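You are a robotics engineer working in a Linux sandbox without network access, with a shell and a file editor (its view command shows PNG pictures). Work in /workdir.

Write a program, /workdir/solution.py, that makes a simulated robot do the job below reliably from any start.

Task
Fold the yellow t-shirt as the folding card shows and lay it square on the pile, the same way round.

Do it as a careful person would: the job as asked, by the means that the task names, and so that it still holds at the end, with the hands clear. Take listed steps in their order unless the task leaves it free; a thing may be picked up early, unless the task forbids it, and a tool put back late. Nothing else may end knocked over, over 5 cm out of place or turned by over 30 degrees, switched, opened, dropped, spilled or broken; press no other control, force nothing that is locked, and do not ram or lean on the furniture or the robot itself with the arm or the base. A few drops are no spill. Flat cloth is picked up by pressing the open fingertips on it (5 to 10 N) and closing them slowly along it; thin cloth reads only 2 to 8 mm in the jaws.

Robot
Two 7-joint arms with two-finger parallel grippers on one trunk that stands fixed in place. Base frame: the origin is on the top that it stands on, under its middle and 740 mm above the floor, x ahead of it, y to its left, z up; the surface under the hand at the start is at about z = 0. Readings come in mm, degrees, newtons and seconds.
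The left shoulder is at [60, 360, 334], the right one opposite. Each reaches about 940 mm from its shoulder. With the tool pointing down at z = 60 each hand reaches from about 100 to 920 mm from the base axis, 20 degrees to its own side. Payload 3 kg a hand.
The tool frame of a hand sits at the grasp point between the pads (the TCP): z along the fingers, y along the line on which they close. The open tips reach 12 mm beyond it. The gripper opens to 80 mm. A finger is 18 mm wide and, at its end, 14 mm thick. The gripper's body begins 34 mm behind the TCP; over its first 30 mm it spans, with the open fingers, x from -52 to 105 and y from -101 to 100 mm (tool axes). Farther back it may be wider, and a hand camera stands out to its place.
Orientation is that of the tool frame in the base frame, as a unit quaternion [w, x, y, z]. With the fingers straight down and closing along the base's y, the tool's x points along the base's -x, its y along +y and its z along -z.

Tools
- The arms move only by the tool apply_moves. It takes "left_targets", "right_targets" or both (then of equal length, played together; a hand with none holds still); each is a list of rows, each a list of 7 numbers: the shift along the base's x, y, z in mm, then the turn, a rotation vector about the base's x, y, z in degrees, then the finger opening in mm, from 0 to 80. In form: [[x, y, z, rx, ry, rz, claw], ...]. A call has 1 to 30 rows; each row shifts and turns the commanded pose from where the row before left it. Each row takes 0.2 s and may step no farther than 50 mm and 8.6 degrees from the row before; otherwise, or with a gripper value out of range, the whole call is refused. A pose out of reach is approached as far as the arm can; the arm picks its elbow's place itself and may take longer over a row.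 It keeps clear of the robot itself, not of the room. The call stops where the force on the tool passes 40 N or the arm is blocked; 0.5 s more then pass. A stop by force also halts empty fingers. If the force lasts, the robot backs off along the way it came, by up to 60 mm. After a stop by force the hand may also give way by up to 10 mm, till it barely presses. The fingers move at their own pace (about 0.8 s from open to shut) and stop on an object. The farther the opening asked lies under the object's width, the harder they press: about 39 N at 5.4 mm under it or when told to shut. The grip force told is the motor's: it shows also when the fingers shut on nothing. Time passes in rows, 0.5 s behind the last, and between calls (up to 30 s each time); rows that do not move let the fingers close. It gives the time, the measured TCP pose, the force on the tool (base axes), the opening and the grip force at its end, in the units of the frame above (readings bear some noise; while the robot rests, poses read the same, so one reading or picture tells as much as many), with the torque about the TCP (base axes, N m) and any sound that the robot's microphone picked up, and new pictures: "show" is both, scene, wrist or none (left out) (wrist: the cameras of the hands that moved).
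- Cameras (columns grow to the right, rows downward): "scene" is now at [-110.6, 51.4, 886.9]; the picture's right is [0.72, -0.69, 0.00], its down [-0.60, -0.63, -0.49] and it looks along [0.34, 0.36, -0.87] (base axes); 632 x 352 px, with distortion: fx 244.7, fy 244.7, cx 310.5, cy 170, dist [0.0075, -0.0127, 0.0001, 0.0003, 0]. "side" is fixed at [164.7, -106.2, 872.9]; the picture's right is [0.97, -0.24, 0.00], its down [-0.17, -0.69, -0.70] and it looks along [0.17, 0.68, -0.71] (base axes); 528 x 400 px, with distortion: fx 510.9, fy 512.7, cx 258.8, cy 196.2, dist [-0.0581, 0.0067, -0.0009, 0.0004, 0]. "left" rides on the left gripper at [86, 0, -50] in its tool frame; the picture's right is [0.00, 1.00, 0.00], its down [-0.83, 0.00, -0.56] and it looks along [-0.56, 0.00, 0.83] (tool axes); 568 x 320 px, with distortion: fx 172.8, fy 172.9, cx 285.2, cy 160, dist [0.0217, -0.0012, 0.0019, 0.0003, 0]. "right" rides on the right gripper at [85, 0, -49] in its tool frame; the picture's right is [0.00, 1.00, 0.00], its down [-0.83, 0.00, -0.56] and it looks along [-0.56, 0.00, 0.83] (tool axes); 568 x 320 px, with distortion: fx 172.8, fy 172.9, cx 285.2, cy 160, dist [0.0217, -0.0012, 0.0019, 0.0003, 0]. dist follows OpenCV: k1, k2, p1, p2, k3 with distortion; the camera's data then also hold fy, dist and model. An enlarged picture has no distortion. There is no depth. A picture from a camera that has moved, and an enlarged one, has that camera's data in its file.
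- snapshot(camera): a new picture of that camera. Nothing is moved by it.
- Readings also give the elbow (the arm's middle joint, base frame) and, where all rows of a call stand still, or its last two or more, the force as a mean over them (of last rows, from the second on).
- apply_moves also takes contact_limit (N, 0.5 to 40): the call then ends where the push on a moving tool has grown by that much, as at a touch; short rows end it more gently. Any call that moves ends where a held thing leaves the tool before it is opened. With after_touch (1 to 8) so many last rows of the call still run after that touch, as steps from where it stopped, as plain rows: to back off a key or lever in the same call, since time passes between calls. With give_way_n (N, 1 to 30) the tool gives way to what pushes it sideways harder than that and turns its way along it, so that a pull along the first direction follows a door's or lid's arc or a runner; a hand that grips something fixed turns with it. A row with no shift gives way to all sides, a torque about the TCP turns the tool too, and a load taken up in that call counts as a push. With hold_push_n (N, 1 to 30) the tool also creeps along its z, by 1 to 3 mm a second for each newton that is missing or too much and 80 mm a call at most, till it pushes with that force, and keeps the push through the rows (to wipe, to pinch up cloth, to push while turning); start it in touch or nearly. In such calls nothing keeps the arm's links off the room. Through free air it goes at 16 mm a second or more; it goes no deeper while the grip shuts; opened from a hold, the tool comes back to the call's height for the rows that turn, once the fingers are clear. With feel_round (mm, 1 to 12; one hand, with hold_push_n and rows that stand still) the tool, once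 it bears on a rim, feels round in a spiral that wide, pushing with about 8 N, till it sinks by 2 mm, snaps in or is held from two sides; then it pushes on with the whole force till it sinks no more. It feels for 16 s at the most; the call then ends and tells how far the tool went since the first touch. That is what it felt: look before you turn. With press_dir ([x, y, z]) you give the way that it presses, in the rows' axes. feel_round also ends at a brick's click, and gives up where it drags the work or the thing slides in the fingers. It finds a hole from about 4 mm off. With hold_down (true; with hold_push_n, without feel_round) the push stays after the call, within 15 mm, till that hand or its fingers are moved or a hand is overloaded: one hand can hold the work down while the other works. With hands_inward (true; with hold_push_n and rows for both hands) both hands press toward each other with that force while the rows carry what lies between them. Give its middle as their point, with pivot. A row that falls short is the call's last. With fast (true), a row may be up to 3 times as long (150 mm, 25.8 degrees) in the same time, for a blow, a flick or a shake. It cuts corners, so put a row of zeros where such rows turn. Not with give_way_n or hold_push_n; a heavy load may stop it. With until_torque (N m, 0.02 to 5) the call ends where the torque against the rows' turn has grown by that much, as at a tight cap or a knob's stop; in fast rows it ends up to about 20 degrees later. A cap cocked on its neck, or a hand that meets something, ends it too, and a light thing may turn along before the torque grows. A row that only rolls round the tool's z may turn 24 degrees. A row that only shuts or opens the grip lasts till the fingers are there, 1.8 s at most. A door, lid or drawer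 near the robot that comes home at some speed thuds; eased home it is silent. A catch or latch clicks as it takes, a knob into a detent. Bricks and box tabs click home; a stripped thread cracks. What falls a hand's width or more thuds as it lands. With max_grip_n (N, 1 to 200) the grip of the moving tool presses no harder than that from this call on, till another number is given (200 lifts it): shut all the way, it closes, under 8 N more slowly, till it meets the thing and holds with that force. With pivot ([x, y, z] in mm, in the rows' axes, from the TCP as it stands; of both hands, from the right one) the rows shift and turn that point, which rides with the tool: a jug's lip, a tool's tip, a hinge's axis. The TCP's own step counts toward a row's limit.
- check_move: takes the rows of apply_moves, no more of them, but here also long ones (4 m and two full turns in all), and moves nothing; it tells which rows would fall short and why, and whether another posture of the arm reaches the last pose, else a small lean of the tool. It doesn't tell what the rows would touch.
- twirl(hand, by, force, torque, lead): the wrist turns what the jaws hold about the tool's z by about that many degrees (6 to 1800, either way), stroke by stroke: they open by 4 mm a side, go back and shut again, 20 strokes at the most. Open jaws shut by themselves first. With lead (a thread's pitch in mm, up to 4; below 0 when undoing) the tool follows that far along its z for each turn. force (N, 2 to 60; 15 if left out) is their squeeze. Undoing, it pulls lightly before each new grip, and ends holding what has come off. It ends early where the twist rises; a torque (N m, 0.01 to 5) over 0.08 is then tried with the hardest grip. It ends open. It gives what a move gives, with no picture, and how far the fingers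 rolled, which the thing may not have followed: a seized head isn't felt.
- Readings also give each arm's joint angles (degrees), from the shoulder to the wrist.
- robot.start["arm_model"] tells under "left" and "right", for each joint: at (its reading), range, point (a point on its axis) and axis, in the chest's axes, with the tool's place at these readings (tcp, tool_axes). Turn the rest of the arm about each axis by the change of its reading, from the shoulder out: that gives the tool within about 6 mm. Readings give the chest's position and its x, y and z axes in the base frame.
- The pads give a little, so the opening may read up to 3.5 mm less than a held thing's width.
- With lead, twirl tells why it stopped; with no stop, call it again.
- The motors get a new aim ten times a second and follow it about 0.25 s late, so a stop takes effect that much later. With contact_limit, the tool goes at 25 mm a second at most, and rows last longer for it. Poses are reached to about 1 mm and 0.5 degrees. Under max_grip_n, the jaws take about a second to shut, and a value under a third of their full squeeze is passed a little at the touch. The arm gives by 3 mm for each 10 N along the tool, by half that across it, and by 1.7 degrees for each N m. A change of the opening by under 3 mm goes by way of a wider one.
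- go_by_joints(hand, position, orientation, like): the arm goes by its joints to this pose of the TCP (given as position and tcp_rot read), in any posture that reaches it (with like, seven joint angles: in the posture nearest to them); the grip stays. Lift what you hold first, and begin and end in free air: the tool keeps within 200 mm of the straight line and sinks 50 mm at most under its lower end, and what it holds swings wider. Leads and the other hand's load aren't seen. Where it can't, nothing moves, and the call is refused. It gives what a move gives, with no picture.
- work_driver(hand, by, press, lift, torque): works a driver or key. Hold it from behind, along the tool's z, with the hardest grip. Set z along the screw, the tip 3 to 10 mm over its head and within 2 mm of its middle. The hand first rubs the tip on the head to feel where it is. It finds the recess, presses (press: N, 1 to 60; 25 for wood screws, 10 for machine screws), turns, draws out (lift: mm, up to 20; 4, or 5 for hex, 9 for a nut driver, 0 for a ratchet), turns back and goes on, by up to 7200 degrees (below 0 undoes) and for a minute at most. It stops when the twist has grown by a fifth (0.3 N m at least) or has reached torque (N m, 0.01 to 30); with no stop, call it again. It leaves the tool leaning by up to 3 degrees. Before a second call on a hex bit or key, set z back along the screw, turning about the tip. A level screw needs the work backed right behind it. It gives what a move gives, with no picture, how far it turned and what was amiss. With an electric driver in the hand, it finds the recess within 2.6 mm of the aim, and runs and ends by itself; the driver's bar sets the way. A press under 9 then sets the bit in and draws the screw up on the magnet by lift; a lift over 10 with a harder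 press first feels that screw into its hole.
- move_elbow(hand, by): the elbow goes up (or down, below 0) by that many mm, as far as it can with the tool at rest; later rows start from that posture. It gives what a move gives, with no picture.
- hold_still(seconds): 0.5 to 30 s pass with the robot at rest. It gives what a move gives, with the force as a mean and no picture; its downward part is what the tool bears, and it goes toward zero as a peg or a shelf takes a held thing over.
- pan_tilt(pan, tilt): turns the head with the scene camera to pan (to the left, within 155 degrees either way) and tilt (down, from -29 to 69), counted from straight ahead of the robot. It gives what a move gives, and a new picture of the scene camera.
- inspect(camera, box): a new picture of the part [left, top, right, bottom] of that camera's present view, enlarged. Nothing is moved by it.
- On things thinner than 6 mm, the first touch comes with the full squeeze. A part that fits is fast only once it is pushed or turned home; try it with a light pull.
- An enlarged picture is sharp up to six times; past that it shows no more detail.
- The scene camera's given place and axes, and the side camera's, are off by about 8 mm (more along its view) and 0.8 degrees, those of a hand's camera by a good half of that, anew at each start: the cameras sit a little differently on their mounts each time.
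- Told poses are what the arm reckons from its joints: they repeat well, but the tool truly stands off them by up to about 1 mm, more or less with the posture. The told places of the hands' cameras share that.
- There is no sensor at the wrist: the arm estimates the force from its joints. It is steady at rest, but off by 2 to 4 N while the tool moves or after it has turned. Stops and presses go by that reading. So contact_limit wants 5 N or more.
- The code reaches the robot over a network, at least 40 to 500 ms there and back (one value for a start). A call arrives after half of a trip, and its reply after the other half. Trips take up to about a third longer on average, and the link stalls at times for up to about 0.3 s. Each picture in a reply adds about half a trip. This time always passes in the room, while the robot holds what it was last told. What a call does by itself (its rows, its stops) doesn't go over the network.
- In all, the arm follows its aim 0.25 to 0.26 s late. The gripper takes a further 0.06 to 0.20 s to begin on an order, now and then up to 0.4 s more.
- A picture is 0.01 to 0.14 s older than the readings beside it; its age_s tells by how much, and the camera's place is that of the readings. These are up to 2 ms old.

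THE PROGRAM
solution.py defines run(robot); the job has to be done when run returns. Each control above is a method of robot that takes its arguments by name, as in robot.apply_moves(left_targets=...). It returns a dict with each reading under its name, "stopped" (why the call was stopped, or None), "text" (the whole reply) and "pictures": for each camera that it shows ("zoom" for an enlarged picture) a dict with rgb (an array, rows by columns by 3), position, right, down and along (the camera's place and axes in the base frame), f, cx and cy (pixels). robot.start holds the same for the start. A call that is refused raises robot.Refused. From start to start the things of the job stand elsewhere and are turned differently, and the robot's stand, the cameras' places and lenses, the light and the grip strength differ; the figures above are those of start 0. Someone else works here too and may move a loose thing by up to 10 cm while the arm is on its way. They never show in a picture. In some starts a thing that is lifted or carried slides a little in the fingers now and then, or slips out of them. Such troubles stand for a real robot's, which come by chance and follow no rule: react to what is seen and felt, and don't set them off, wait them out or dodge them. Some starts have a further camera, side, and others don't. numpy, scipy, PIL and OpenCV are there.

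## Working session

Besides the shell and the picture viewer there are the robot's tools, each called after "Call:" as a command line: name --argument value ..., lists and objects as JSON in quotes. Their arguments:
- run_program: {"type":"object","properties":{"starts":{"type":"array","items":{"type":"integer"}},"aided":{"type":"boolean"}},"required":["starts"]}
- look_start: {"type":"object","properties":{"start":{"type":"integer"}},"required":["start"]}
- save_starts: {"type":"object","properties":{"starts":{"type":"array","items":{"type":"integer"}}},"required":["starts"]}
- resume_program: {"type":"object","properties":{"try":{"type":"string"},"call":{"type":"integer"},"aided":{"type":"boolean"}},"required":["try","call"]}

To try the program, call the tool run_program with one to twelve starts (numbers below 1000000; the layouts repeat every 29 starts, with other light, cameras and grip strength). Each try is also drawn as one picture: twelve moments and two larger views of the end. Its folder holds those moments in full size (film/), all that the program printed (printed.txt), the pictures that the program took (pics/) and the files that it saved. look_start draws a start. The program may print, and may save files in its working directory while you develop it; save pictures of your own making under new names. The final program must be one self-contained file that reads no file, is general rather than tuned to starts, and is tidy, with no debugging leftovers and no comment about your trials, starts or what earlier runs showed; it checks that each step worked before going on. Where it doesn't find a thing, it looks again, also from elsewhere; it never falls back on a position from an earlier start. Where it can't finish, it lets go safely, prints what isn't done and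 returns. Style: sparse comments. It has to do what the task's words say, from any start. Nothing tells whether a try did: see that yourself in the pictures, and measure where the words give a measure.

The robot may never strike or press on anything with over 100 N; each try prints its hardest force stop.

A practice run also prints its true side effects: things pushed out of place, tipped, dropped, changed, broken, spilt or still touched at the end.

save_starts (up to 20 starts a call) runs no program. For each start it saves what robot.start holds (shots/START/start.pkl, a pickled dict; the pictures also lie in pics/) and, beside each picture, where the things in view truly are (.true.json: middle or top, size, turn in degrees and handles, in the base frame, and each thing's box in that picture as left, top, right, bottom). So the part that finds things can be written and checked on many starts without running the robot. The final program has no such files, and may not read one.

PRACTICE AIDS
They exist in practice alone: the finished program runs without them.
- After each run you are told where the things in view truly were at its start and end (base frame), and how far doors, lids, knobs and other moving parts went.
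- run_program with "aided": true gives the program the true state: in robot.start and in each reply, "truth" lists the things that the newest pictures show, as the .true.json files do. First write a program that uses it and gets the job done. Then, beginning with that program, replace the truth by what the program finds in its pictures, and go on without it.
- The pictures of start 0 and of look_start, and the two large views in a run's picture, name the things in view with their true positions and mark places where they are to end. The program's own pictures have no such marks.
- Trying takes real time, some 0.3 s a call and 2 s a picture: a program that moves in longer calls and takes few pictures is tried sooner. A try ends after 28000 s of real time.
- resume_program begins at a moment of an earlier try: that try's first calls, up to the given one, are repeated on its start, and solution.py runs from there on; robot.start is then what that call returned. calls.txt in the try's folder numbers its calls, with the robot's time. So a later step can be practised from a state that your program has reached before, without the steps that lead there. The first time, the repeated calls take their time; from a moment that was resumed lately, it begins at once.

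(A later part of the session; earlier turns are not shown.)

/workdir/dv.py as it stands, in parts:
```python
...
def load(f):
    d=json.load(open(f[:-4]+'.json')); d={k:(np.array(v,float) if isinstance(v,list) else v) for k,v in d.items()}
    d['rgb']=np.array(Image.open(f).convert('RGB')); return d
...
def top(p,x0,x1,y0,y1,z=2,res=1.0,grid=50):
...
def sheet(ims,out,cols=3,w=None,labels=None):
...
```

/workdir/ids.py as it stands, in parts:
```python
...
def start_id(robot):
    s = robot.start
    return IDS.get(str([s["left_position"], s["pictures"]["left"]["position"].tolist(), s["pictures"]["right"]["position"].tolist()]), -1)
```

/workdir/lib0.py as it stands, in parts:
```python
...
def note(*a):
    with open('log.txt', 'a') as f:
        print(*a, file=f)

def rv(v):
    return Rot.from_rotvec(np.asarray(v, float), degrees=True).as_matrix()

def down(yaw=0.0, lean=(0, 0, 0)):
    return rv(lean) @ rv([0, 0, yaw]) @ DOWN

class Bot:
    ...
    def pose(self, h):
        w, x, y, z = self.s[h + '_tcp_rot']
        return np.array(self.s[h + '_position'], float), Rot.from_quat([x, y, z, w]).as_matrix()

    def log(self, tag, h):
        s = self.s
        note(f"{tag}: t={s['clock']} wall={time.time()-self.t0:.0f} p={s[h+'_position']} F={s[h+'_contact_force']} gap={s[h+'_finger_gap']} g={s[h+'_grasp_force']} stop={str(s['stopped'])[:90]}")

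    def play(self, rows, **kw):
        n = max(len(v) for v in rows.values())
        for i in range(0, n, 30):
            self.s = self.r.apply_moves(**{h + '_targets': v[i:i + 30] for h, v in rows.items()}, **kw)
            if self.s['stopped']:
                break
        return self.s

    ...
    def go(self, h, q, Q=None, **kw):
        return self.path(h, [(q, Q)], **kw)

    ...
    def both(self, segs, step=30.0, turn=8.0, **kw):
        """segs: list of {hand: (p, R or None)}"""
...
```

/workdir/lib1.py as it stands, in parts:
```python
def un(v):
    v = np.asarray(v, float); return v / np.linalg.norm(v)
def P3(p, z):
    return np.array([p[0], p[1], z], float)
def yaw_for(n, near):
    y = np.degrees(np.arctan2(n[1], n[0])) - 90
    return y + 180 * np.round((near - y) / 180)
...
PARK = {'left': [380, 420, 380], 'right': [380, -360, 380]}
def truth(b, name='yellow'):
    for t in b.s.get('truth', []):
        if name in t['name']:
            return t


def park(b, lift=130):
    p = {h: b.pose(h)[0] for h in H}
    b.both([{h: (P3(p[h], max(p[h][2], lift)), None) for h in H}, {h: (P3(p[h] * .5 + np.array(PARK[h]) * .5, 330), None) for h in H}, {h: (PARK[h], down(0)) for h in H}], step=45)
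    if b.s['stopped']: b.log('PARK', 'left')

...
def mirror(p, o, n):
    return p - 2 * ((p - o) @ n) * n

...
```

View /workdir/pics/s.png

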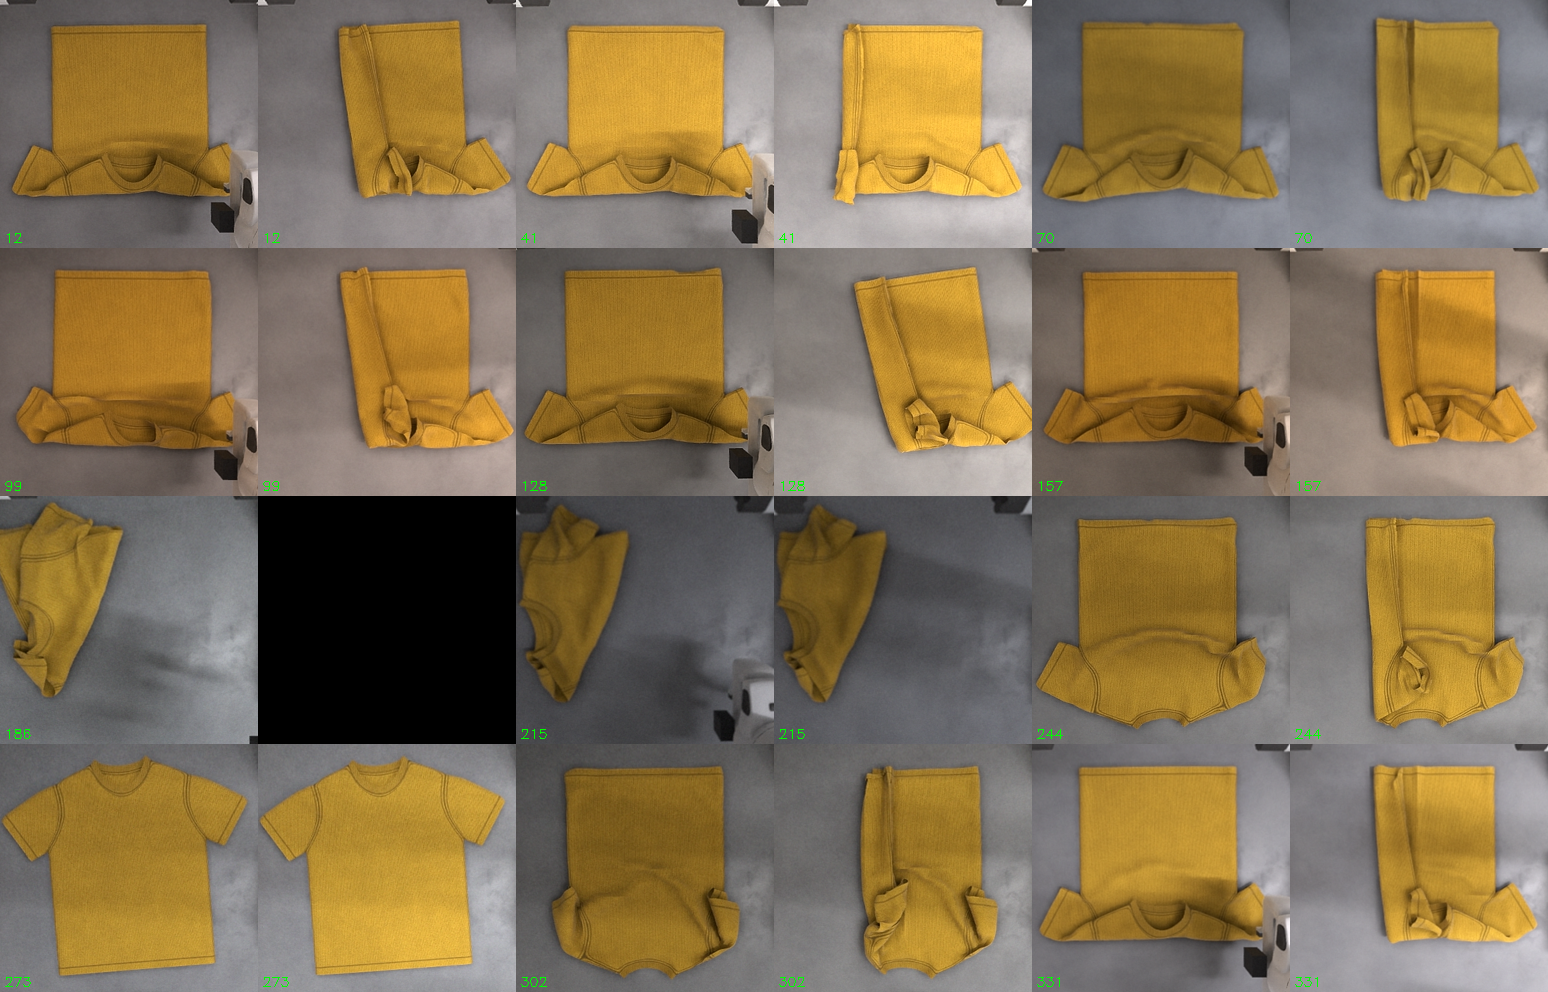

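```bash
cd /workdir; python3 - <<'E'
from dv import *
ims=[];lab=[]
for s in (244,331,157):
    for f in sorted(glob.glob(f'runs/012_start{s}/pics/*zoom.png'))[1:7]:
        ims.append(load(f)['rgb']); lab.append(f"{s} {f[-12:-9]}")
sheet(ims,'pics/s.png',6,300,lab)
f=sorted(glob.glob('runs/012_start244/pics/*zoom.png'))
sheet([load(f[0])['rgb'],load(f[-1])['rgb']],'pics/t.png',2)
E
```

```text
(no output)
```

View /workdir/pics/s.png

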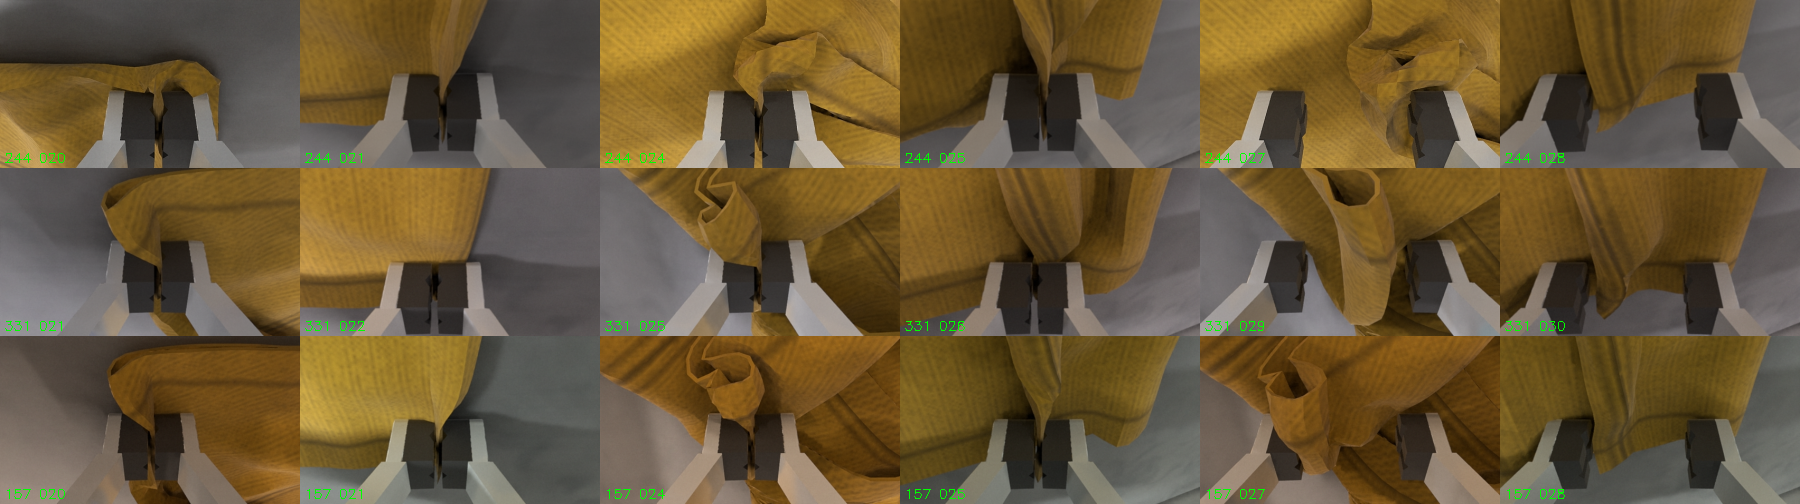

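View /workdir/pics/t.png

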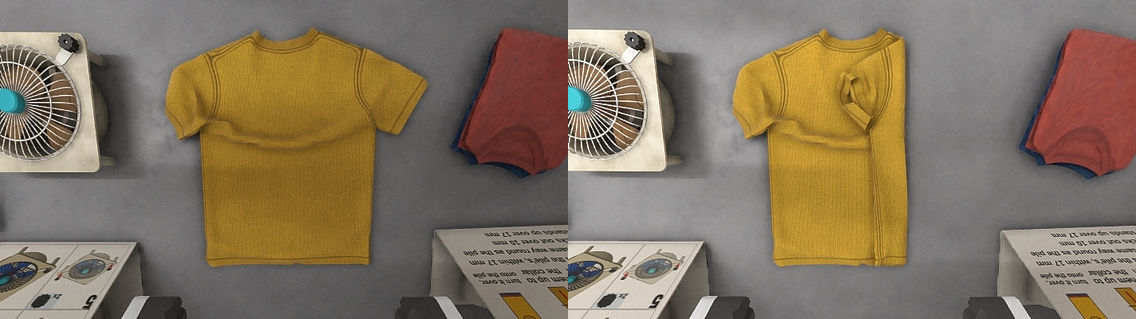

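```bash
cd /workdir; which gcc g++ cc clang; python3 -c "import numba" 2>&1 | tail -1; cat > lay.py <<'E'
from dv import *
ims=[];lab=[]
res=5.0
def px(x,y): return (int((1000-y)/res),int((850-x)/res))
names={}
for s in range(29):
    th={}
    for f in glob.glob(f'shots/{s}/pics/*.true.json'):
        for t in json.load(open(f))['things']: th[t['name']+str(t['centre'])]=t
    im=np.full((190,320,3),60,np.uint8)
    for c,col in (((60,360),(255,255,255)),((60,-360),(0,255,255))):
        cv2.circle(im,px(*c),int(800/res),col,1); cv2.circle(im,px(*c),int(80/res),col,-1)
    for t in th.values():
        names[t['name']]=names.get(t['name'],0)+1
        if 'own_corners' in t: P=np.array(t['own_corners'])[:,:2]; P=np.array([P[0],P[1],P[2],t['neck'][:2],P[3]]); col=(230,200,0)
        elif 'size' in t:
            a=np.radians(t['yaw']); R=np.array([[np.cos(a),-np.sin(a)],[np.sin(a),np.cos(a)]])
            P=np.array(t['centre'][:2])+(np.array([[1,1],[1,-1],[-1,-1],[-1,1]])*np.array(t['size'][:2])/2)@R.T
            col=(220,40,40) if 'red' in t['name'] else (40,40,220) if 'blue' in t['name'] else (200,200,200)
        else: continue
        cv2.polylines(im,[np.array([px(*p) for p in P],np.int32)],True,col,1)
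    ims.append(im); lab.append(s)
sheet(ims,'pics/s.png',6,labels=lab); print(names)
E
python3 lay.py
```

```text
ModuleNotFoundError: No module named 'numba'
{'yellow t-shirt': 29, 'leaflet': 27, 'black thumb nut': 53, 'small wire guard': 29, 'spinner nut': 15, 'cracked propeller': 29, 'exhaust fan': 29, 'scrap tray': 4, 'folded red t-shirt': 23, 'folded blue t-shirt': 22, 'folding card': 27}which: no gcc in (/usr/local/sbin:/usr/local/bin:/usr/sbin:/usr/bin:/sbin:/bin)
which: no g++ in (/usr/local/sbin:/usr/local/bin:/usr/sbin:/usr/bin:/sbin:/bin)
which: no cc in (/usr/local/sbin:/usr/local/bin:/usr/sbin:/usr/bin:/sbin:/bin)
which: no clang in (/usr/local/sbin:/usr/local/bin:/usr/sbin:/usr/bin:/sbin:/bin)
```

View /workdir/pics/s.png

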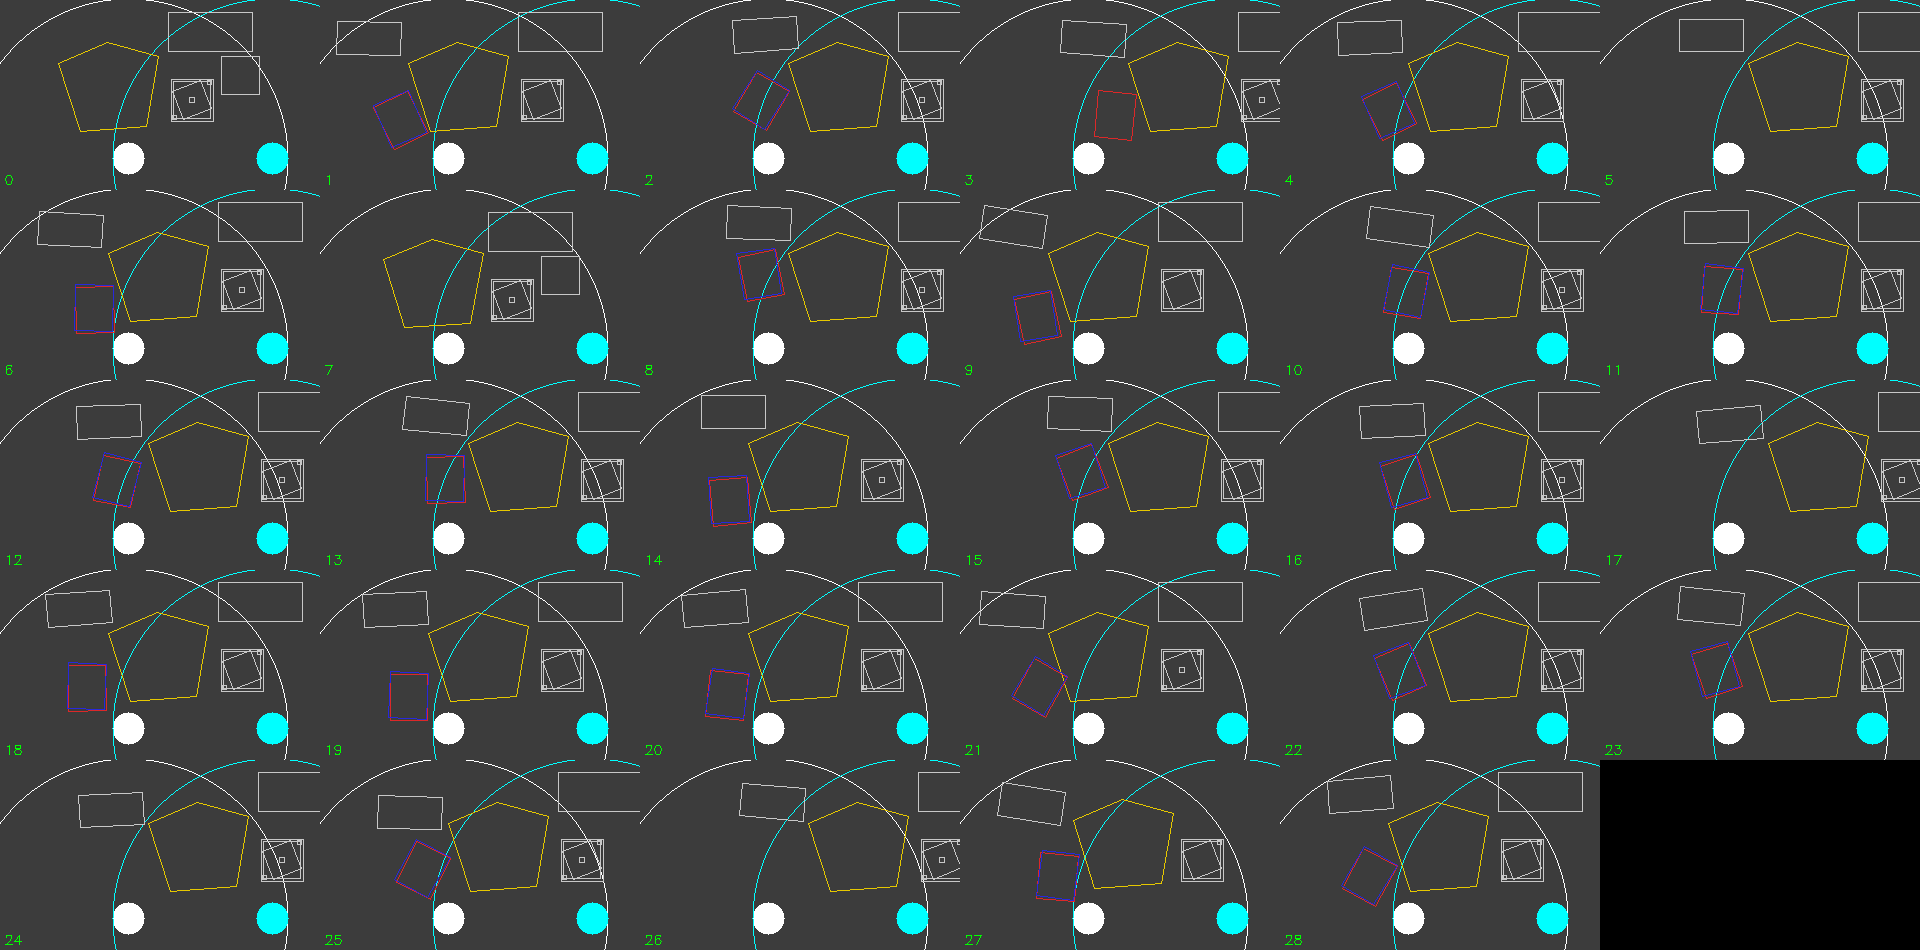

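```bash
cd /workdir; cat > lib2.py <<'E'

ST = [12, 41, 70, 99, 128, 157, 186, 215, 244, 273, 302, 331]
def dirv(deg):
    return np.array([np.cos(np.radians(deg)), np.sin(np.radians(deg))])

def view2(b, tag, y=0, x=500, side=True):
    park(b)
    b.go('left', [x, y, 400], down(0, [0, 25, 0]), gap=80)
    r = b.r.inspect(camera='left', box=[170, 25, 400, 225])
    b.s['truth'] = r.get('truth'); t = truth(b)
    if t: note(tag, b.s['clock'], {k: t[k] for k in ('own_corners', 'neck', 'top_z')})
    b.go('left', PARK['left'], down(0))
    return t

def pinch2(b, G):
    """G: hand -> dict(e, n, yaw, depth, gap)"""
    C = {h: g['e'] + g['n'] * (g['gap'] / 2 - g['depth']) for h, g in G.items()}
    for h in G: b.gap[h] = G[h]['gap']
    b.both([{h: (P3(C[h], 260), down(G[h]['yaw'])) for h in G}, {h: (P3(C[h], 60), None) for h in G}, {h: (P3(C[h], G[h].get('z', 19)), None) for h in G}], step=45)
    if b.s['stopped']: [b.log('near', h) for h in G]
    b.play({h: [[0] * 6 + [G[h]['gap']]] * 3 for h in G}, hold_push_n=7)
    k = 3
    rows = {h: [[*(-g['n'] * g['gap'] / 2 / k * g.get('slide', 1)), 0, 0, 0, 0, g['gap'] * (1 - (i + 1) / k)] for i in range(k)] + [[0] * 7] * 2 for h, g in G.items()}
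    for h in G: b.gap[h] = 0
    b.play(rows, hold_push_n=7)
    note('  shut', [(b.s[h + '_finger_gap'], b.s[h + '_grasp_force'], b.s[h + '_position'][2]) for h in G], b.s['stopped'])
    return {h: b.pose(h)[0][:2] for h in G}

def fold2(b, A, B, c):
    """c: hand -> dict(z, lean, dyaw), plus c['rel']"""
    D = {h: un(B[h] - A[h]) for h in A}; R0 = {h: b.pose(h)[1] for h in A}
    segs = []
    for s in (0.1, 0.25, 0.4, 0.5, 0.6, 0.75, 0.88, 1.0):
        seg = {}
        for h in A:
            L = np.linalg.norm(B[h] - A[h]); f = np.clip((s - .15) / .6, 0, 1)
            z = 18 + (c[h]['z'] - 18) * s + c.get('k', .9) * L * min(s, 1 - s)
            seg[h] = (P3(A[h] + (B[h] - A[h]) * s, z), rv(np.array([-D[h][1], D[h][0], 0]) * c[h]['lean'] * f) @ rv([0, 0, c[h]['dyaw'] * f]) @ R0[h])
        segs.append(seg)
    b.both(segs, step=25)
    if b.s['stopped']: [b.log('folded', h) for h in A]
    rel = c['rel']
    row = lambda h, d, dz, g: [*(D[h] * d), dz, 0, 0, 0, g]
    if rel == 'wide':
        b.play({h: [row(h, 8, 0, g) for g in (16, 32, 48, 64, 80)] for h in A})
    elif rel == 'plain':
        b.play({h: [row(h, 0, 0, 70)] * 2 for h in A})
    elif rel == 'wipe':
        b.play({h: [row(h, 8, 0, g) for g in (16, 32, 48, 64, 80)] + [row(h, 10, 0, 80)] * 4 for h in A})
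    elif rel == 'fwd':
        b.play({h: [row(h, 3, 0, 10)] + [row(h, 30, 6, 80)] * 3 for h in A})
    elif rel == 'up':
        b.play({h: [row(h, 0, 0, 14)] * 2 + [row(h, 30, 15, 14)] * 2 for h in A})
    for h in A: b.gap[h] = 80 if rel != 'up' else 14
    b.both([{h: (b.pose(h)[0] + [*(D[h] * 20), 50], None) for h in A}], step=25)
E
cat > e7.py <<'E'

def run(robot):
    b = Bot(robot)
    i = ST.index(start_id(robot))
    O = np.array([205., -16]); U = dirv(4.1); V0 = dirv(94.1)
    # sleeve grasp, depth, z, lean, release
    VAR = [('tip', 30, 24, 0, 'plain'), ('tip', 30, 28, 20, 'plain'), ('tip', 30, 28, 20, 'wide'), ('tip', 30, 24, 0, 'wipe'),
           ('tip', 30, 28, 20, 'fwd'), ('tip', 30, 28, 20, 'up'), ('tip', 30, 50, 35, 'plain'), ('tip', 30, 50, 35, 'fwd'),
           ('tip', 36, 28, 20, 'wide'), ('tip', 25, 28, 20, 'wide'), ('cuff', 26, 28, 20, 'wide'), ('cuff', 26, 50, 35, 'fwd'),
           ('top', 26, 28, 20, 'wide'), ('top', 26, 50, 35, 'fwd'), ('along', 26, 40, 55, 'plain'), ('along', 26, 40, 55, 'up'),
           ('along', 26, 28, 30, 'plain'), ('low', 28, 28, 20, 'wide'), ('tip', 30, 70, 50, 'fwd'), ('tip', 30, 70, 50, 'plain'),
           ('cuff', 26, 24, 0, 'wipe'), ('tip', 36, 50, 35, 'fwd'), ('tip', 25, 50, 35, 'fwd'), ('cuffmid', 26, 28, 20, 'wide')]
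    for j, side in enumerate(H):
        sl, depth, z, lean, rel = VAR[2 * i + j]
        note(side, VAR[2 * i + j])
        V = V0 * S[side]; W = lambda u, v: O + u * U + v * V; N = lambda a: np.cos(np.radians(a)) * U + np.sin(np.radians(a)) * V
        near, far = side, ('right' if side == 'left' else 'left')
        e, a = {'tip': (W(346, 252), 90), 'cuff': (W(330, 243), 118.6), 'cuffmid': (W(302, 228), 118.6), 'top': (W(356, 235), 30), 'along': (W(356, 235), 15), 'low': (W(262, 206), 135)}[sl]
        dyaw = 0 if sl == 'along' else 2 * (90 - a) * S[side]
        y0 = yaw_for(N(a), -dyaw / 2) if sl != 'along' else yaw_for(N(a), -90 * S[side])
        hem = dict(e=W(14, 166), n=V, yaw=yaw_for(V, 0), depth=26, gap=30)
        G = {near: hem, far: dict(e=e, n=N(a), yaw=y0, depth=depth, gap=depth + 4)}
        A = pinch2(b, G)
        B = {h: mirror(A[h], O + 94 * V, V) for h in A}
        fold2(b, A, B, {near: dict(z=min(z, 36), lean=min(lean, 25), dyaw=0), far: dict(z=z, lean=lean, dyaw=dyaw), 'rel': rel})
        view2(b, side)
E
cat lib0.py ids.py lib1.py lib2.py e7.py > solution.py; python3 -c "import solution"; cat > vz.py <<'E'
import sys
from dv import *
def runs(run):
    return sorted(glob.glob(f'runs/{run}_start*'),key=lambda d:int(d.split('start')[1]))
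def views(d):
    out=[]
    for f in sorted(glob.glob(d+'/pics/*zoom.png')):
        p=load(f)
        if p['along'][2]<-0.97 and p['position'][2]>300: out.append(p)
    return out
if __name__=='__main__':
    ims=[];lab=[]
    box=eval(sys.argv[4]) if len(sys.argv)>4 else (170,690,-270,270,2.1)
    for d in runs(sys.argv[1]):
        v=views(d)
        for k in map(int,sys.argv[2].split(',')):
            ims.append(top(v[k],*box[:4],res=box[4],z=8,grid=0) if k<len(v) else np.zeros((9,9,3),np.uint8)); lab.append(d.split('start')[1]+':%d'%k)
    sheet(ims,'pics/s.png',int(sys.argv[3]) if len(sys.argv)>3 else 6,labels=lab)
E
```

```text
(no output)
```

Call:
run_program --starts '[12,41,70,99,128,157,186,215,244,273,302,331]' --aided true

```text
start 12: the program ran to its end; ended at 47 s after 20 calls; force stops 0; side effects: none; picture: runs/013_start12/film.png
truly, at the start (base frame, mm): yellow t-shirt middle [436.0, 0.0, 2.0], its own corners (two of the hem, then the upper outer ends) [[193.0, 150.0, 2.0], [217.0, -182.0, 2.0], [568.0, -243.0, 3.0], [533.0, 260.0, 3.0]], the middle of its top edge [639.0, 15.0, 2.0], 100% lying open; folding card middle [642.0, 457.0, 107.0], turned -88.0 degrees; leaflet middle [689.0, -500.0, 133.0], turned -90.0 degrees; small wire guard middle [350.0, -410.0, 77.0], turned -90.0 degrees; folded red t-shirt middle [342.0, 416.0, 31.0], turned -102.0 degrees; black thumb nut middle [436.0, -496.0, 70.0], turned -90.0 degrees; spinner nut middle [350.0, -410.0, 61.0], turned -90.0 degrees; folded blue t-shirt middle [351.0, 415.0, 10.0], turned -105.0 degrees; cracked propeller middle [350.0, -410.0, 40.0], turned -70.0 degrees; exhaust fan middle [350.0, -410.0, 37.0], turned -90.0 degrees; black thumb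 nut middle [264.0, -324.0, 70.0], turned -90.0 degrees
truly, at the end (base frame, mm): yellow t-shirt middle [436.0, -28.0, 4.0], its own corners (two of the hem, then the upper outer ends) [[199.0, 30.0, 14.0], [216.0, -179.0, 2.0], [569.0, -238.0, 2.0], [542.0, -28.0, 19.0]], the middle of its top edge [635.0, 21.0, 2.0], 79% lying open; black thumb nut middle [264.0, -324.0, 70.0], turned -90.0 degrees; small wire guard middle [350.0, -410.0, 77.0], turned -90.0 degrees; spinner nut middle [350.0, -410.0, 61.0], turned -90.0 degrees; cracked propeller middle [350.0, -410.0, 40.0], turned -70.0 degrees; folded red t-shirt middle [342.0, 416.0, 31.0], turned -102.0 degrees; exhaust fan middle [350.0, -410.0, 37.0], turned -90.0 degrees; folded blue t-shirt middle [351.0, 415.0, 10.0], turned -105.0 degrees; black thumb nut middle [436.0, -496.0, 70.0], turned -90.0 degrees; folding card middle [642.0, 457.0, 107.0], turned -88.0 degrees

start 41: the program ran to its end; ended at 51 s after 20 calls; force stops 0; side effects: none; picture: runs/013_start41/film.png
truly, at the start (base frame, mm): yellow t-shirt middle [436.0, 0.0, 2.0], its own corners (two of the hem, then the upper outer ends) [[193.0, 150.0, 2.0], [217.0, -182.0, 2.0], [568.0, -243.0, 3.0], [533.0, 260.0, 3.0]], the middle of its top edge [639.0, 15.0, 2.0], 100% lying open; leaflet middle [689.0, -500.0, 133.0], turned -90.0 degrees; folding card middle [642.0, 457.0, 107.0], turned -88.0 degrees; black thumb nut middle [436.0, -496.0, 70.0], turned -90.0 degrees; small wire guard middle [350.0, -410.0, 77.0], turned -90.0 degrees; folded red t-shirt middle [342.0, 416.0, 31.0], turned -102.0 degrees; cracked propeller middle [350.0, -410.0, 40.0], turned -70.0 degrees; exhaust fan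 middle [350.0, -410.0, 37.0], turned -90.0 degrees; folded blue t-shirt middle [351.0, 415.0, 10.0], turned -105.0 degrees; black thumb nut middle [264.0, -324.0, 70.0], turned -90.0 degrees
truly, at the end (base frame, mm): yellow t-shirt middle [438.0, -62.0, 3.0], its own corners (two of the hem, then the upper outer ends) [[215.0, 74.0, 2.0], [215.0, -230.0, 2.0], [565.0, -303.0, 1.0], [514.0, 177.0, 1.0]], the middle of its top edge [639.0, -49.0, 2.0], 97% lying open; small wire guard middle [350.0, -410.0, 77.0], turned -90.0 degrees; spinner nut middle [350.0, -410.0, 61.0], turned -90.0 degrees; black thumb nut middle [264.0, -324.0, 70.0], turned -90.0 degrees; black thumb nut middle [436.0, -496.0, 70.0], turned -90.0 degrees; cracked propeller middle [350.0, -410.0, 40.0], turned -70.0 degrees; exhaust fan middle [350.0, -410.0, 37.0], turned -90.0 degrees; folded red t-shirt middle [342.0, 416.0, 31.0], turned -102.0 degrees; folded blue t-shirt middle [351.0, 415.0, 10.0], turned -105.0 degrees; folding card middle [642.0, 457.0, 107.0], turned -88.0 degrees; leaflet middle [689.0, -500.0, 133.0], turned -90.0 degrees

start 70: the program ran to its end; ended at 52 s after 20 calls; force stops 0; side effects: none; picture: runs/013_start70/film.png
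truly, at the start (base frame, mm): yellow t-shirt middle [436.0, 1.0, 2.0], its own corners (two of the hem, then the upper outer ends) [[193.0, 150.0, 2.0], [217.0, -182.0, 2.0], [568.0, -243.0, 3.0], [533.0, 260.0, 3.0]], the middle of its top edge [639.0, 15.0, 2.0], 100% lying open; folding card middle [642.0, 457.0, 107.0], turned -88.0 degrees; small wire guard middle [350.0, -410.0, 77.0], turned -90.0 degrees; leaflet middle [689.0, -500.0, 133.0], turned -90.0 degrees; black thumb nut middle [436.0, -496.0, 70.0], turned -90.0 degrees; cracked propeller middle [350.0, -410.0, 40.0], turned -70.0 degrees; exhaust fan middle [350.0, -410.0, 37.0], turned -90.0 degrees; black thumb nut middle [264.0, -324.0, 70.0], turned -90.0 degrees; folded red t-shirt middle [341.0, 416.0, 31.0], turned -102.0 degrees; folded blue t-shirt middle [351.0, 415.0, 10.0], turned -105.0 degrees
truly, at the end (base frame, mm): yellow t-shirt middle [444.0, -52.0, 4.0], its own corners (two of the hem, then the upper outer ends) [[216.0, 30.0, 17.0], [208.0, -176.0, 2.0], [546.0, -279.0, 2.0], [546.0, -62.0, 8.0]], the middle of its top edge [646.0, -32.0, 2.0], 80% lying open; black thumb nut middle [264.0, -324.0, 70.0], turned -90.0 degrees; small wire guard middle [350.0, -410.0, 77.0], turned -90.0 degrees; spinner nut middle [350.0, -410.0, 61.0], turned -90.0 degrees; cracked propeller middle [350.0, -410.0, 40.0], turned -70.0 degrees; exhaust fan middle [350.0, -410.0, 37.0], turned -90.0 degrees; folded red t-shirt middle [341.0, 416.0, 31.0], turned -102.0 degrees; folded blue t-shirt middle [351.0, 415.0, 10.0], turned -105.0 degrees; black thumb nut middle [436.0, -496.0, 70.0], turned -90.0 degrees; folding card middle [642.0, 457.0, 107.0], turned -88.0 degrees

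start 99: the program ran to its end; ended at 47 s after 20 calls; force stops 0; side effects: none; picture: runs/013_start99/film.png
truly, at the start (base frame, mm): yellow t-shirt middle [436.0, 0.0, 2.0], its own corners (two of the hem, then the upper outer ends) [[193.0, 150.0, 2.0], [217.0, -182.0, 2.0], [568.0, -243.0, 3.0], [533.0, 260.0, 3.0]], the middle of its top edge [639.0, 15.0, 2.0], 100% lying open; folding card middle [642.0, 457.0, 107.0], turned -88.0 degrees; leaflet middle [689.0, -500.0, 133.0], turned -90.0 degrees; small wire guard middle [350.0, -410.0, 77.0], turned -90.0 degrees; black thumb nut middle [436.0, -496.0, 70.0], turned -90.0 degrees; cracked propeller middle [350.0, -410.0, 40.0], turned -70.0 degrees; exhaust fan middle [350.0, -410.0, 37.0], turned -90.0 degrees; black thumb nut middle [264.0, -324.0, 70.0], turned -90.0 degrees; folded red t-shirt middle [342.0, 416.0, 31.0], turned -102.0 degrees; folded blue t-shirt middle [351.0, 415.0, 10.0], turned -105.0 degrees
truly, at the end (base frame, mm): yellow t-shirt middle [438.0, -25.0, 4.0], its own corners (two of the hem, then the upper outer ends) [[233.0, 138.0, 2.0], [218.0, -177.0, 2.0], [568.0, -239.0, 2.0], [544.0, -42.0, 16.0]], the middle of its top edge [637.0, 20.0, 2.0], 81% lying open; small wire guard middle [350.0, -410.0, 77.0], turned -90.0 degrees; spinner nut middle [350.0, -410.0, 61.0], turned -90.0 degrees; black thumb nut middle [264.0, -324.0, 70.0], turned -90.0 degrees; black thumb nut middle [436.0, -496.0, 70.0], turned -90.0 degrees; cracked propeller middle [350.0, -410.0, 40.0], turned -70.0 degrees; exhaust fan middle [350.0, -410.0, 37.0], turned -90.0 degrees; folded red t-shirt middle [342.0, 416.0, 31.0], turned -102.0 degrees;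 folded blue t-shirt middle [351.0, 415.0, 10.0], turned -105.0 degrees; folding card middle [642.0, 457.0, 107.0], turned -88.0 degrees; leaflet middle [689.0, -500.0, 133.0], turned -90.0 degrees

start 128: the program ran to its end; ended at 55 s after 20 calls; force stops 0; side effects: none; picture: runs/013_start128/film.png
truly, at the start (base frame, mm): yellow t-shirt middle [436.0, 0.0, 2.0], its own corners (two of the hem, then the upper outer ends) [[193.0, 150.0, 2.0], [217.0, -182.0, 2.0], [568.0, -243.0, 3.0], [533.0, 260.0, 3.0]], the middle of its top edge [639.0, 15.0, 2.0], 100% lying open; leaflet middle [689.0, -500.0, 133.0], turned -90.0 degrees; folding card middle [642.0, 457.0, 107.0], turned -88.0 degrees; black thumb nut middle [436.0, -496.0, 70.0], turned -90.0 degrees; small wire guard middle [350.0, -410.0, 77.0], turned -90.0 degrees; spinner nut middle [350.0, -410.0, 61.0], turned -90.0 degrees; cracked propeller middle [350.0, -410.0, 40.0], turned -70.0 degrees; exhaust fan middle [350.0, -410.0, 37.0], turned -90.0 degrees; folded red t-shirt middle [342.0, 416.0, 31.0], turned -102.0 degrees; folded blue t-shirt middle [351.0, 415.0, 10.0], turned -105.0 degrees; black thumb nut middle [264.0, -324.0, 70.0], turned -90.0 degrees
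truly, at the end (base frame, mm): yellow t-shirt middle [441.0, -78.0, 4.0], its own corners (two of the hem, then the upper outer ends) [[207.0, -29.0, 19.0], [218.0, -223.0, 2.0], [569.0, -289.0, 1.0], [550.0, -92.0, 18.0]], the middle of its top edge [640.0, -36.0, 2.0], 79% lying open; black thumb nut middle [264.0, -324.0, 70.0], turned -90.0 degrees; small wire guard middle [350.0, -410.0, 77.0], turned -90.0 degrees; spinner nut middle [350.0, -410.0, 61.0], turned -90.0 degrees; cracked propeller middle [350.0, -410.0, 40.0], turned -70.0 degrees; exhaust fan middle [350.0, -410.0, 37.0], turned -90.0 degrees; folded red t-shirt middle [342.0, 416.0, 31.0], turned -102.0 degrees; black thumb nut middle [436.0, -496.0, 70.0], turned -90.0 degrees; folded blue t-shirt middle [351.0, 415.0, 10.0], turned -105.0 degrees; folding card middle [642.0, 457.0, 107.0], turned -88.0 degrees

start 157: the program ran to its end; ended at 47 s after 20 calls; force stops 0; side effects: none; picture: runs/013_start157/film.png
truly, at the start (base frame, mm): yellow t-shirt middle [436.0, 0.0, 2.0], its own corners (two of the hem, then the upper outer ends) [[193.0, 150.0, 2.0], [217.0, -182.0, 2.0], [568.0, -243.0, 3.0], [533.0, 260.0, 3.0]], the middle of its top edge [639.0, 15.0, 2.0], 100% lying open; leaflet middle [689.0, -500.0, 133.0], turned -90.0 degrees; folding card middle [642.0, 457.0, 107.0], turned -88.0 degrees; folded red t-shirt middle [342.0, 416.0, 31.0], turned -102.0 degrees; folded blue t-shirt middle [351.0, 415.0, 10.0], turned -105.0 degrees; small wire guard middle [350.0, -410.0, 77.0], turned -90.0 degrees; cracked propeller middle [350.0, -410.0, 40.0], turned -70.0 degrees; exhaust fan middle [350.0, -410.0, 37.0], turned -90.0 degrees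; black thumb nut middle [264.0, -324.0, 70.0], turned -90.0 degrees
truly, at the end (base frame, mm): yellow t-shirt middle [433.0, -84.0, 4.0], its own corners (two of the hem, then the upper outer ends) [[205.0, -32.0, 17.0], [206.0, -209.0, 2.0], [548.0, -299.0, 2.0], [538.0, -117.0, 15.0]], the middle of its top edge [632.0, -52.0, 2.0], 76% lying open; black thumb nut middle [264.0, -324.0, 70.0], turned -90.0 degrees; small wire guard middle [350.0, -410.0, 77.0], turned -90.0 degrees; spinner nut middle [350.0, -410.0, 61.0], turned -90.0 degrees; cracked propeller middle [350.0, -410.0, 40.0], turned -70.0 degrees; exhaust fan middle [350.0, -410.0, 37.0], turned -90.0 degrees; folded red t-shirt middle [342.0, 416.0, 31.0], turned -102.0 degrees; folded blue t-shirt middle [351.0, 415.0, 10.0], turned -105.0 degrees; folding card middle [642.0, 457.0, 107.0], turned -88.0 degrees

start 186: the program ran to its end; ended at 49 s after 20 calls; force stops 0; side effects: none; picture: runs/013_start186/film.png
truly, at the start (base frame, mm): yellow t-shirt middle [436.0, 0.0, 2.0], its own corners (two of the hem, then the upper outer ends) [[193.0, 150.0, 2.0], [217.0, -182.0, 2.0], [568.0, -243.0, 3.0], [533.0, 260.0, 3.0]], the middle of its top edge [639.0, 15.0, 2.0], 100% lying open; folding card middle [642.0, 457.0, 107.0], turned -88.0 degrees; small wire guard middle [350.0, -410.0, 77.0], turned -90.0 degrees; black thumb nut middle [264.0, -324.0, 70.0], turned -90.0 degrees; cracked propeller middle [350.0, -410.0, 40.0], turned -70.0 degrees; black thumb nut middle [436.0, -496.0, 70.0], turned -90.0 degrees; exhaust fan middle [350.0, -410.0, 37.0], turned -90.0 degrees; folded red t-shirt middle [342.0, 416.0, 31.0], turned -102.0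 degrees; folded blue t-shirt middle [351.0, 415.0, 10.0], turned -105.0 degrees; leaflet middle [689.0, -500.0, 133.0], turned -90.0 degrees
truly, at the end (base frame, mm): yellow t-shirt middle [462.0, -67.0, 5.0], its own corners (two of the hem, then the upper outer ends) [[269.0, 100.0, 2.0], [245.0, -216.0, 2.0], [593.0, -275.0, 1.0], [527.0, -81.0, 16.0]], the middle of its top edge [660.0, -20.0, 2.0], 79% lying open; small wire guard middle [350.0, -410.0, 77.0], turned -90.0 degrees; spinner nut middle [350.0, -410.0, 61.0], turned -90.0 degrees; black thumb nut middle [264.0, -324.0, 70.0], turned -90.0 degrees; black thumb nut middle [436.0, -496.0, 70.0], turned -90.0 degrees; cracked propeller middle [350.0, -410.0, 40.0], turned -70.0 degrees; folded red t-shirt middle [342.0, 416.0, 31.0], turned -102.0 degrees; exhaust fan middle [350.0, -410.0, 37.0], turned -90.0 degrees; folded blue t-shirt middle [351.0, 415.0, 10.0], turned -105.0 degrees; folding card middle [651.0, 464.0, 107.0], turned -85.0 degrees; leaflet middle [689.0, -500.0, 133.0], turned -90.0 degrees

start 215: the program ran to its end; ended at 56 s after 20 calls; force stops 0; side effects: none; picture: runs/013_start215/film.png
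truly, at the start (base frame, mm): yellow t-shirt middle [436.0, 1.0, 2.0], its own corners (two of the hem, then the upper outer ends) [[193.0, 150.0, 2.0], [217.0, -182.0, 2.0], [568.0, -243.0, 3.0], [533.0, 260.0, 3.0]], the middle of its top edge [639.0, 15.0, 2.0], 100% lying open; folding card middle [642.0, 457.0, 107.0], turned -88.0 degrees; small wire guard middle [350.0, -410.0, 77.0], turned -90.0 degrees; black thumb nut middle [436.0, -496.0, 70.0], turned -90.0 degrees; leaflet middle [689.0, -500.0, 133.0], turned -90.0 degrees; cracked propeller middle [350.0, -410.0, 40.0], turned -70.0 degrees; exhaust fan middle [350.0, -410.0, 37.0], turned -90.0 degrees; black thumb nut middle [264.0, -324.0, 70.0], turned -90.0 degrees; folded red t-shirt middle [341.0, 416.0, 31.0], turned -102.0 degrees; folded blue t-shirt middle [351.0, 415.0, 10.0], turned -105.0 degrees
truly, at the end (base frame, mm): yellow t-shirt middle [435.0, -34.0, 5.0], its own corners (two of the hem, then the upper outer ends) [[200.0, 7.0, 16.0], [215.0, -178.0, 2.0], [568.0, -239.0, 2.0], [514.0, -27.0, 34.0]], the middle of its top edge [635.0, 20.0, 2.0], 76% lying open; small wire guard middle [350.0, -410.0, 77.0], turned -90.0 degrees; spinner nut middle [350.0, -410.0, 61.0], turned -90.0 degrees; black thumb nut middle [264.0, -324.0, 70.0], turned -90.0 degrees; black thumb nut middle [436.0, -496.0, 70.0], turned -90.0 degrees; cracked propeller middle [350.0, -410.0, 40.0], turned -70.0 degrees; folded red t-shirt middle [341.0, 416.0, 31.0], turned -102.0 degrees; exhaust fan middle [350.0, -410.0, 37.0], turned -90.0 degrees; folded blue t-shirt middle [351.0, 415.0, 10.0], turned -105.0 degrees; folding card middle [642.0, 457.0, 107.0], turned -88.0 degrees; leaflet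 middle [689.0, -500.0, 133.0], turned -90.0 degrees

start 244: the program ran to its end; ended at 55 s after 20 calls; force stops 0; side effects: none; picture: runs/013_start244/film.png
truly, at the start (base frame, mm): yellow t-shirt middle [436.0, 0.0, 2.0], its own corners (two of the hem, then the upper outer ends) [[193.0, 150.0, 2.0], [217.0, -182.0, 2.0], [568.0, -243.0, 3.0], [533.0, 260.0, 3.0]], the middle of its top edge [639.0, 15.0, 2.0], 100% lying open; folding card middle [642.0, 457.0, 107.0], turned -88.0 degrees; small wire guard middle [350.0, -410.0, 77.0], turned -90.0 degrees; spinner nut middle [350.0, -410.0, 61.0], turned -90.0 degrees; black thumb nut middle [264.0, -324.0, 70.0], turned -90.0 degrees; folded red t-shirt middle [342.0, 416.0, 31.0], turned -102.0 degrees; cracked propeller middle [350.0, -410.0, 40.0], turned -70.0 degrees; exhaust fan middle [350.0, -410.0, 37.0], turned -90.0 degrees; black thumb nut middle [436.0, -496.0, 70.0], turned -90.0 degrees; folded blue t-shirt middle [351.0, 415.0, 10.0], turned -105.0 degrees; leaflet middle [689.0, -500.0, 133.0], turned -90.0 degrees
truly, at the end (base frame, mm): yellow t-shirt middle [438.0, -39.0, 5.0], its own corners (two of the hem, then the upper outer ends) [[238.0, 98.0, 2.0], [218.0, -180.0, 2.0], [570.0, -241.0, 2.0], [524.0, -23.0, 37.0]], the middle of its top edge [636.0, 16.0, 2.0], 75% lying open; small wire guard middle [350.0, -410.0, 77.0], turned -90.0 degrees; spinner nut middle [350.0, -410.0, 61.0], turned -90.0 degrees; black thumb nut middle [264.0, -324.0, 70.0], turned -90.0 degrees; black thumb nut middle [436.0, -496.0, 70.0], turned -90.0 degrees; cracked propeller middle [350.0, -410.0, 40.0], turned -70.0 degrees; folded red t-shirt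 middle [342.0, 416.0, 31.0], turned -102.0 degrees; exhaust fan middle [350.0, -410.0, 37.0], turned -90.0 degrees; folded blue t-shirt middle [351.0, 415.0, 10.0], turned -105.0 degrees; folding card middle [642.0, 457.0, 107.0], turned -88.0 degrees; leaflet middle [689.0, -500.0, 133.0], turned -90.0 degrees

start 273: the program ran to its end; ended at 53 s after 20 calls; force stops 0; side effects: none; picture: runs/013_start273/film.png
truly, at the start (base frame, mm): yellow t-shirt middle [436.0, 0.0, 2.0], its own corners (two of the hem, then the upper outer ends) [[193.0, 150.0, 2.0], [217.0, -182.0, 2.0], [568.0, -243.0, 3.0], [533.0, 260.0, 3.0]], the middle of its top edge [639.0, 15.0, 2.0], 100% lying open; small wire guard middle [350.0, -410.0, 77.0], turned -90.0 degrees; folding card middle [642.0, 457.0, 107.0], turned -88.0 degrees; black thumb nut middle [436.0, -496.0, 70.0], turned -90.0 degrees; leaflet middle [689.0, -500.0, 133.0], turned -90.0 degrees; cracked propeller middle [350.0, -410.0, 40.0], turned -70.0 degrees; exhaust fan middle [350.0, -410.0, 37.0], turned -90.0 degrees; black thumb nut middle [264.0, -324.0, 70.0], turned -90.0 degrees; folded red t-shirt middle [342.0, 416.0, 31.0], turned -102.0 degrees; folded blue t-shirt middle [351.0, 415.0, 10.0], turned -105.0 degrees
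truly, at the end (base frame, mm): yellow t-shirt middle [436.0, -28.0, 4.0], its own corners (two of the hem, then the upper outer ends) [[202.0, 19.0, 16.0], [216.0, -177.0, 2.0], [568.0, -238.0, 2.0], [546.0, -51.0, 11.0]], the middle of its top edge [635.0, 21.0, 2.0], 79% lying open; small wire guard middle [350.0, -410.0, 77.0], turned -90.0 degrees; spinner nut middle [350.0, -410.0, 61.0], turned -90.0 degrees; black thumb nut middle [264.0, -324.0, 70.0], turned -90.0 degrees; black thumb nut middle [436.0, -496.0, 70.0], turned -90.0 degrees; cracked propeller middle [350.0, -410.0, 40.0], turned -70.0 degrees; folded red t-shirt middle [342.0, 416.0, 31.0], turned -102.0 degrees; exhaust fan middle [350.0, -410.0, 37.0], turned -90.0 degrees; folded blue t-shirt middle [351.0, 415.0, 10.0], turned -105.0 degrees; folding card middle [642.0, 457.0, 107.0], turned -88.0 degrees; leaflet middle [689.0, -500.0, 133.0], turned -90.0 degrees

start 302: the program ran to its end; ended at 54 s after 20 calls; force stops 0; side effects: pressed on wallx+ with the arm or base; picture: runs/013_start302/film.png
truly, at the start (base frame, mm): yellow t-shirt middle [436.0, 0.0, 2.0], its own corners (two of the hem, then the upper outer ends) [[193.0, 150.0, 2.0], [217.0, -182.0, 2.0], [568.0, -243.0, 3.0], [533.0, 260.0, 3.0]], the middle of its top edge [639.0, 15.0, 2.0], 100% lying open; leaflet middle [689.0, -500.0, 133.0], turned -90.0 degrees; black thumb nut middle [436.0, -496.0, 70.0], turned -90.0 degrees; small wire guard middle [350.0, -410.0, 77.0], turned -90.0 degrees; folding card middle [642.0, 457.0, 107.0], turned -88.0 degrees; cracked propeller middle [350.0, -410.0, 40.0], turned -70.0 degrees; exhaust fan middle [350.0, -410.0, 37.0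], turned -90.0 degrees; black thumb nut middle [264.0, -324.0, 70.0], turned -90.0 degrees; folded red t-shirt middle [342.0, 416.0, 31.0], turned -102.0 degrees; folded blue t-shirt middle [351.0, 415.0, 10.0], turned -105.0 degrees; scrap tray middle [472.0, -650.0, 13.0], turned -90.0 degrees
truly, at the end (base frame, mm): yellow t-shirt middle [456.0, -72.0, 5.0], its own corners (two of the hem, then the upper outer ends) [[222.0, -11.0, 15.0], [229.0, -209.0, 2.0], [577.0, -284.0, 1.0], [583.0, -82.0, 10.0]], the middle of its top edge [656.0, -34.0, 2.0], 77% lying open; black thumb nut middle [264.0, -324.0, 70.0], turned -90.0 degrees; small wire guard middle [350.0, -410.0, 77.0], turned -90.0 degrees; spinner nut middle [350.0, -410.0, 61.0], turned -90.0 degrees; cracked propeller middle [350.0, -410.0, 40.0], turned -70.0 degrees; exhaust fan middle [350.0, -410.0, 37.0], turned -90.0 degrees; folded red t-shirt middle [342.0, 416.0, 31.0], turned -102.0 degrees; folded blue t-shirt middle [351.0, 415.0, 10.0], turned -105.0 degrees; folding card middle [642.0, 457.0, 107.0], turned -88.0 degrees

start 331: the program ran to its end; ended at 49 s after 20 calls; force stops 0; side effects: none; picture: runs/013_start331/film.png
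truly, at the start (base frame, mm): yellow t-shirt middle [436.0, 0.0, 2.0], its own corners (two of the hem, then the upper outer ends) [[193.0, 150.0, 2.0], [217.0, -182.0, 2.0], [568.0, -243.0, 3.0], [533.0, 260.0, 3.0]], the middle of its top edge [639.0, 15.0, 2.0], 100% lying open; leaflet middle [689.0, -500.0, 133.0], turned -90.0 degrees; folding card middle [642.0, 457.0, 107.0], turned -88.0 degrees; black thumb nut middle [436.0, -496.0, 70.0], turned -90.0 degrees; small wire guard middle [350.0, -410.0, 77.0], turned -90.0 degrees; cracked propeller middle [350.0, -410.0, 40.0], turned -70.0 degrees; exhaust fan middle [350.0, -410.0, 37.0], turned -90.0 degrees; folded red t-shirt middle [342.0, 416.0, 31.0], turned -102.0 degrees; folded blue t-shirt middle [351.0, 415.0, 10.0], turned -105.0 degrees; black thumb nut middle [264.0, -324.0, 70.0], turned -90.0 degrees
truly, at the end (base frame, mm): yellow t-shirt middle [432.0, -4.0, 3.0], its own corners (two of the hem, then the upper outer ends) [[199.0, 37.0, 16.0], [219.0, -180.0, 2.0], [571.0, -237.0, 2.0], [495.0, 238.0, 2.0]], the middle of its top edge [635.0, 23.0, 2.0], 95% lying open; small wire guard middle [350.0, -410.0, 77.0], turned -90.0 degrees; spinner nut middle [350.0, -410.0, 61.0], turned -90.0 degrees; black thumb nut middle [264.0, -324.0, 70.0], turned -90.0 degrees; black thumb nut middle [436.0, -496.0, 70.0], turned -90.0 degrees; cracked propeller middle [350.0, -410.0, 40.0], turned -70.0 degrees; exhaust fan middle [350.0, -410.0, 37.0], turned -90.0 degrees; folded red t-shirt middle [342.0, 416.0, 31.0], turned -102.0 degrees; folded blue t-shirt middle [351.0, 415.0, 10.0], turned -105.0 degrees; folding card middle [642.0, 457.0, 107.0], turned -88.0 degrees; leaflet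 middle [689.0, -500.0, 133.0], turned -90.0 degrees
```

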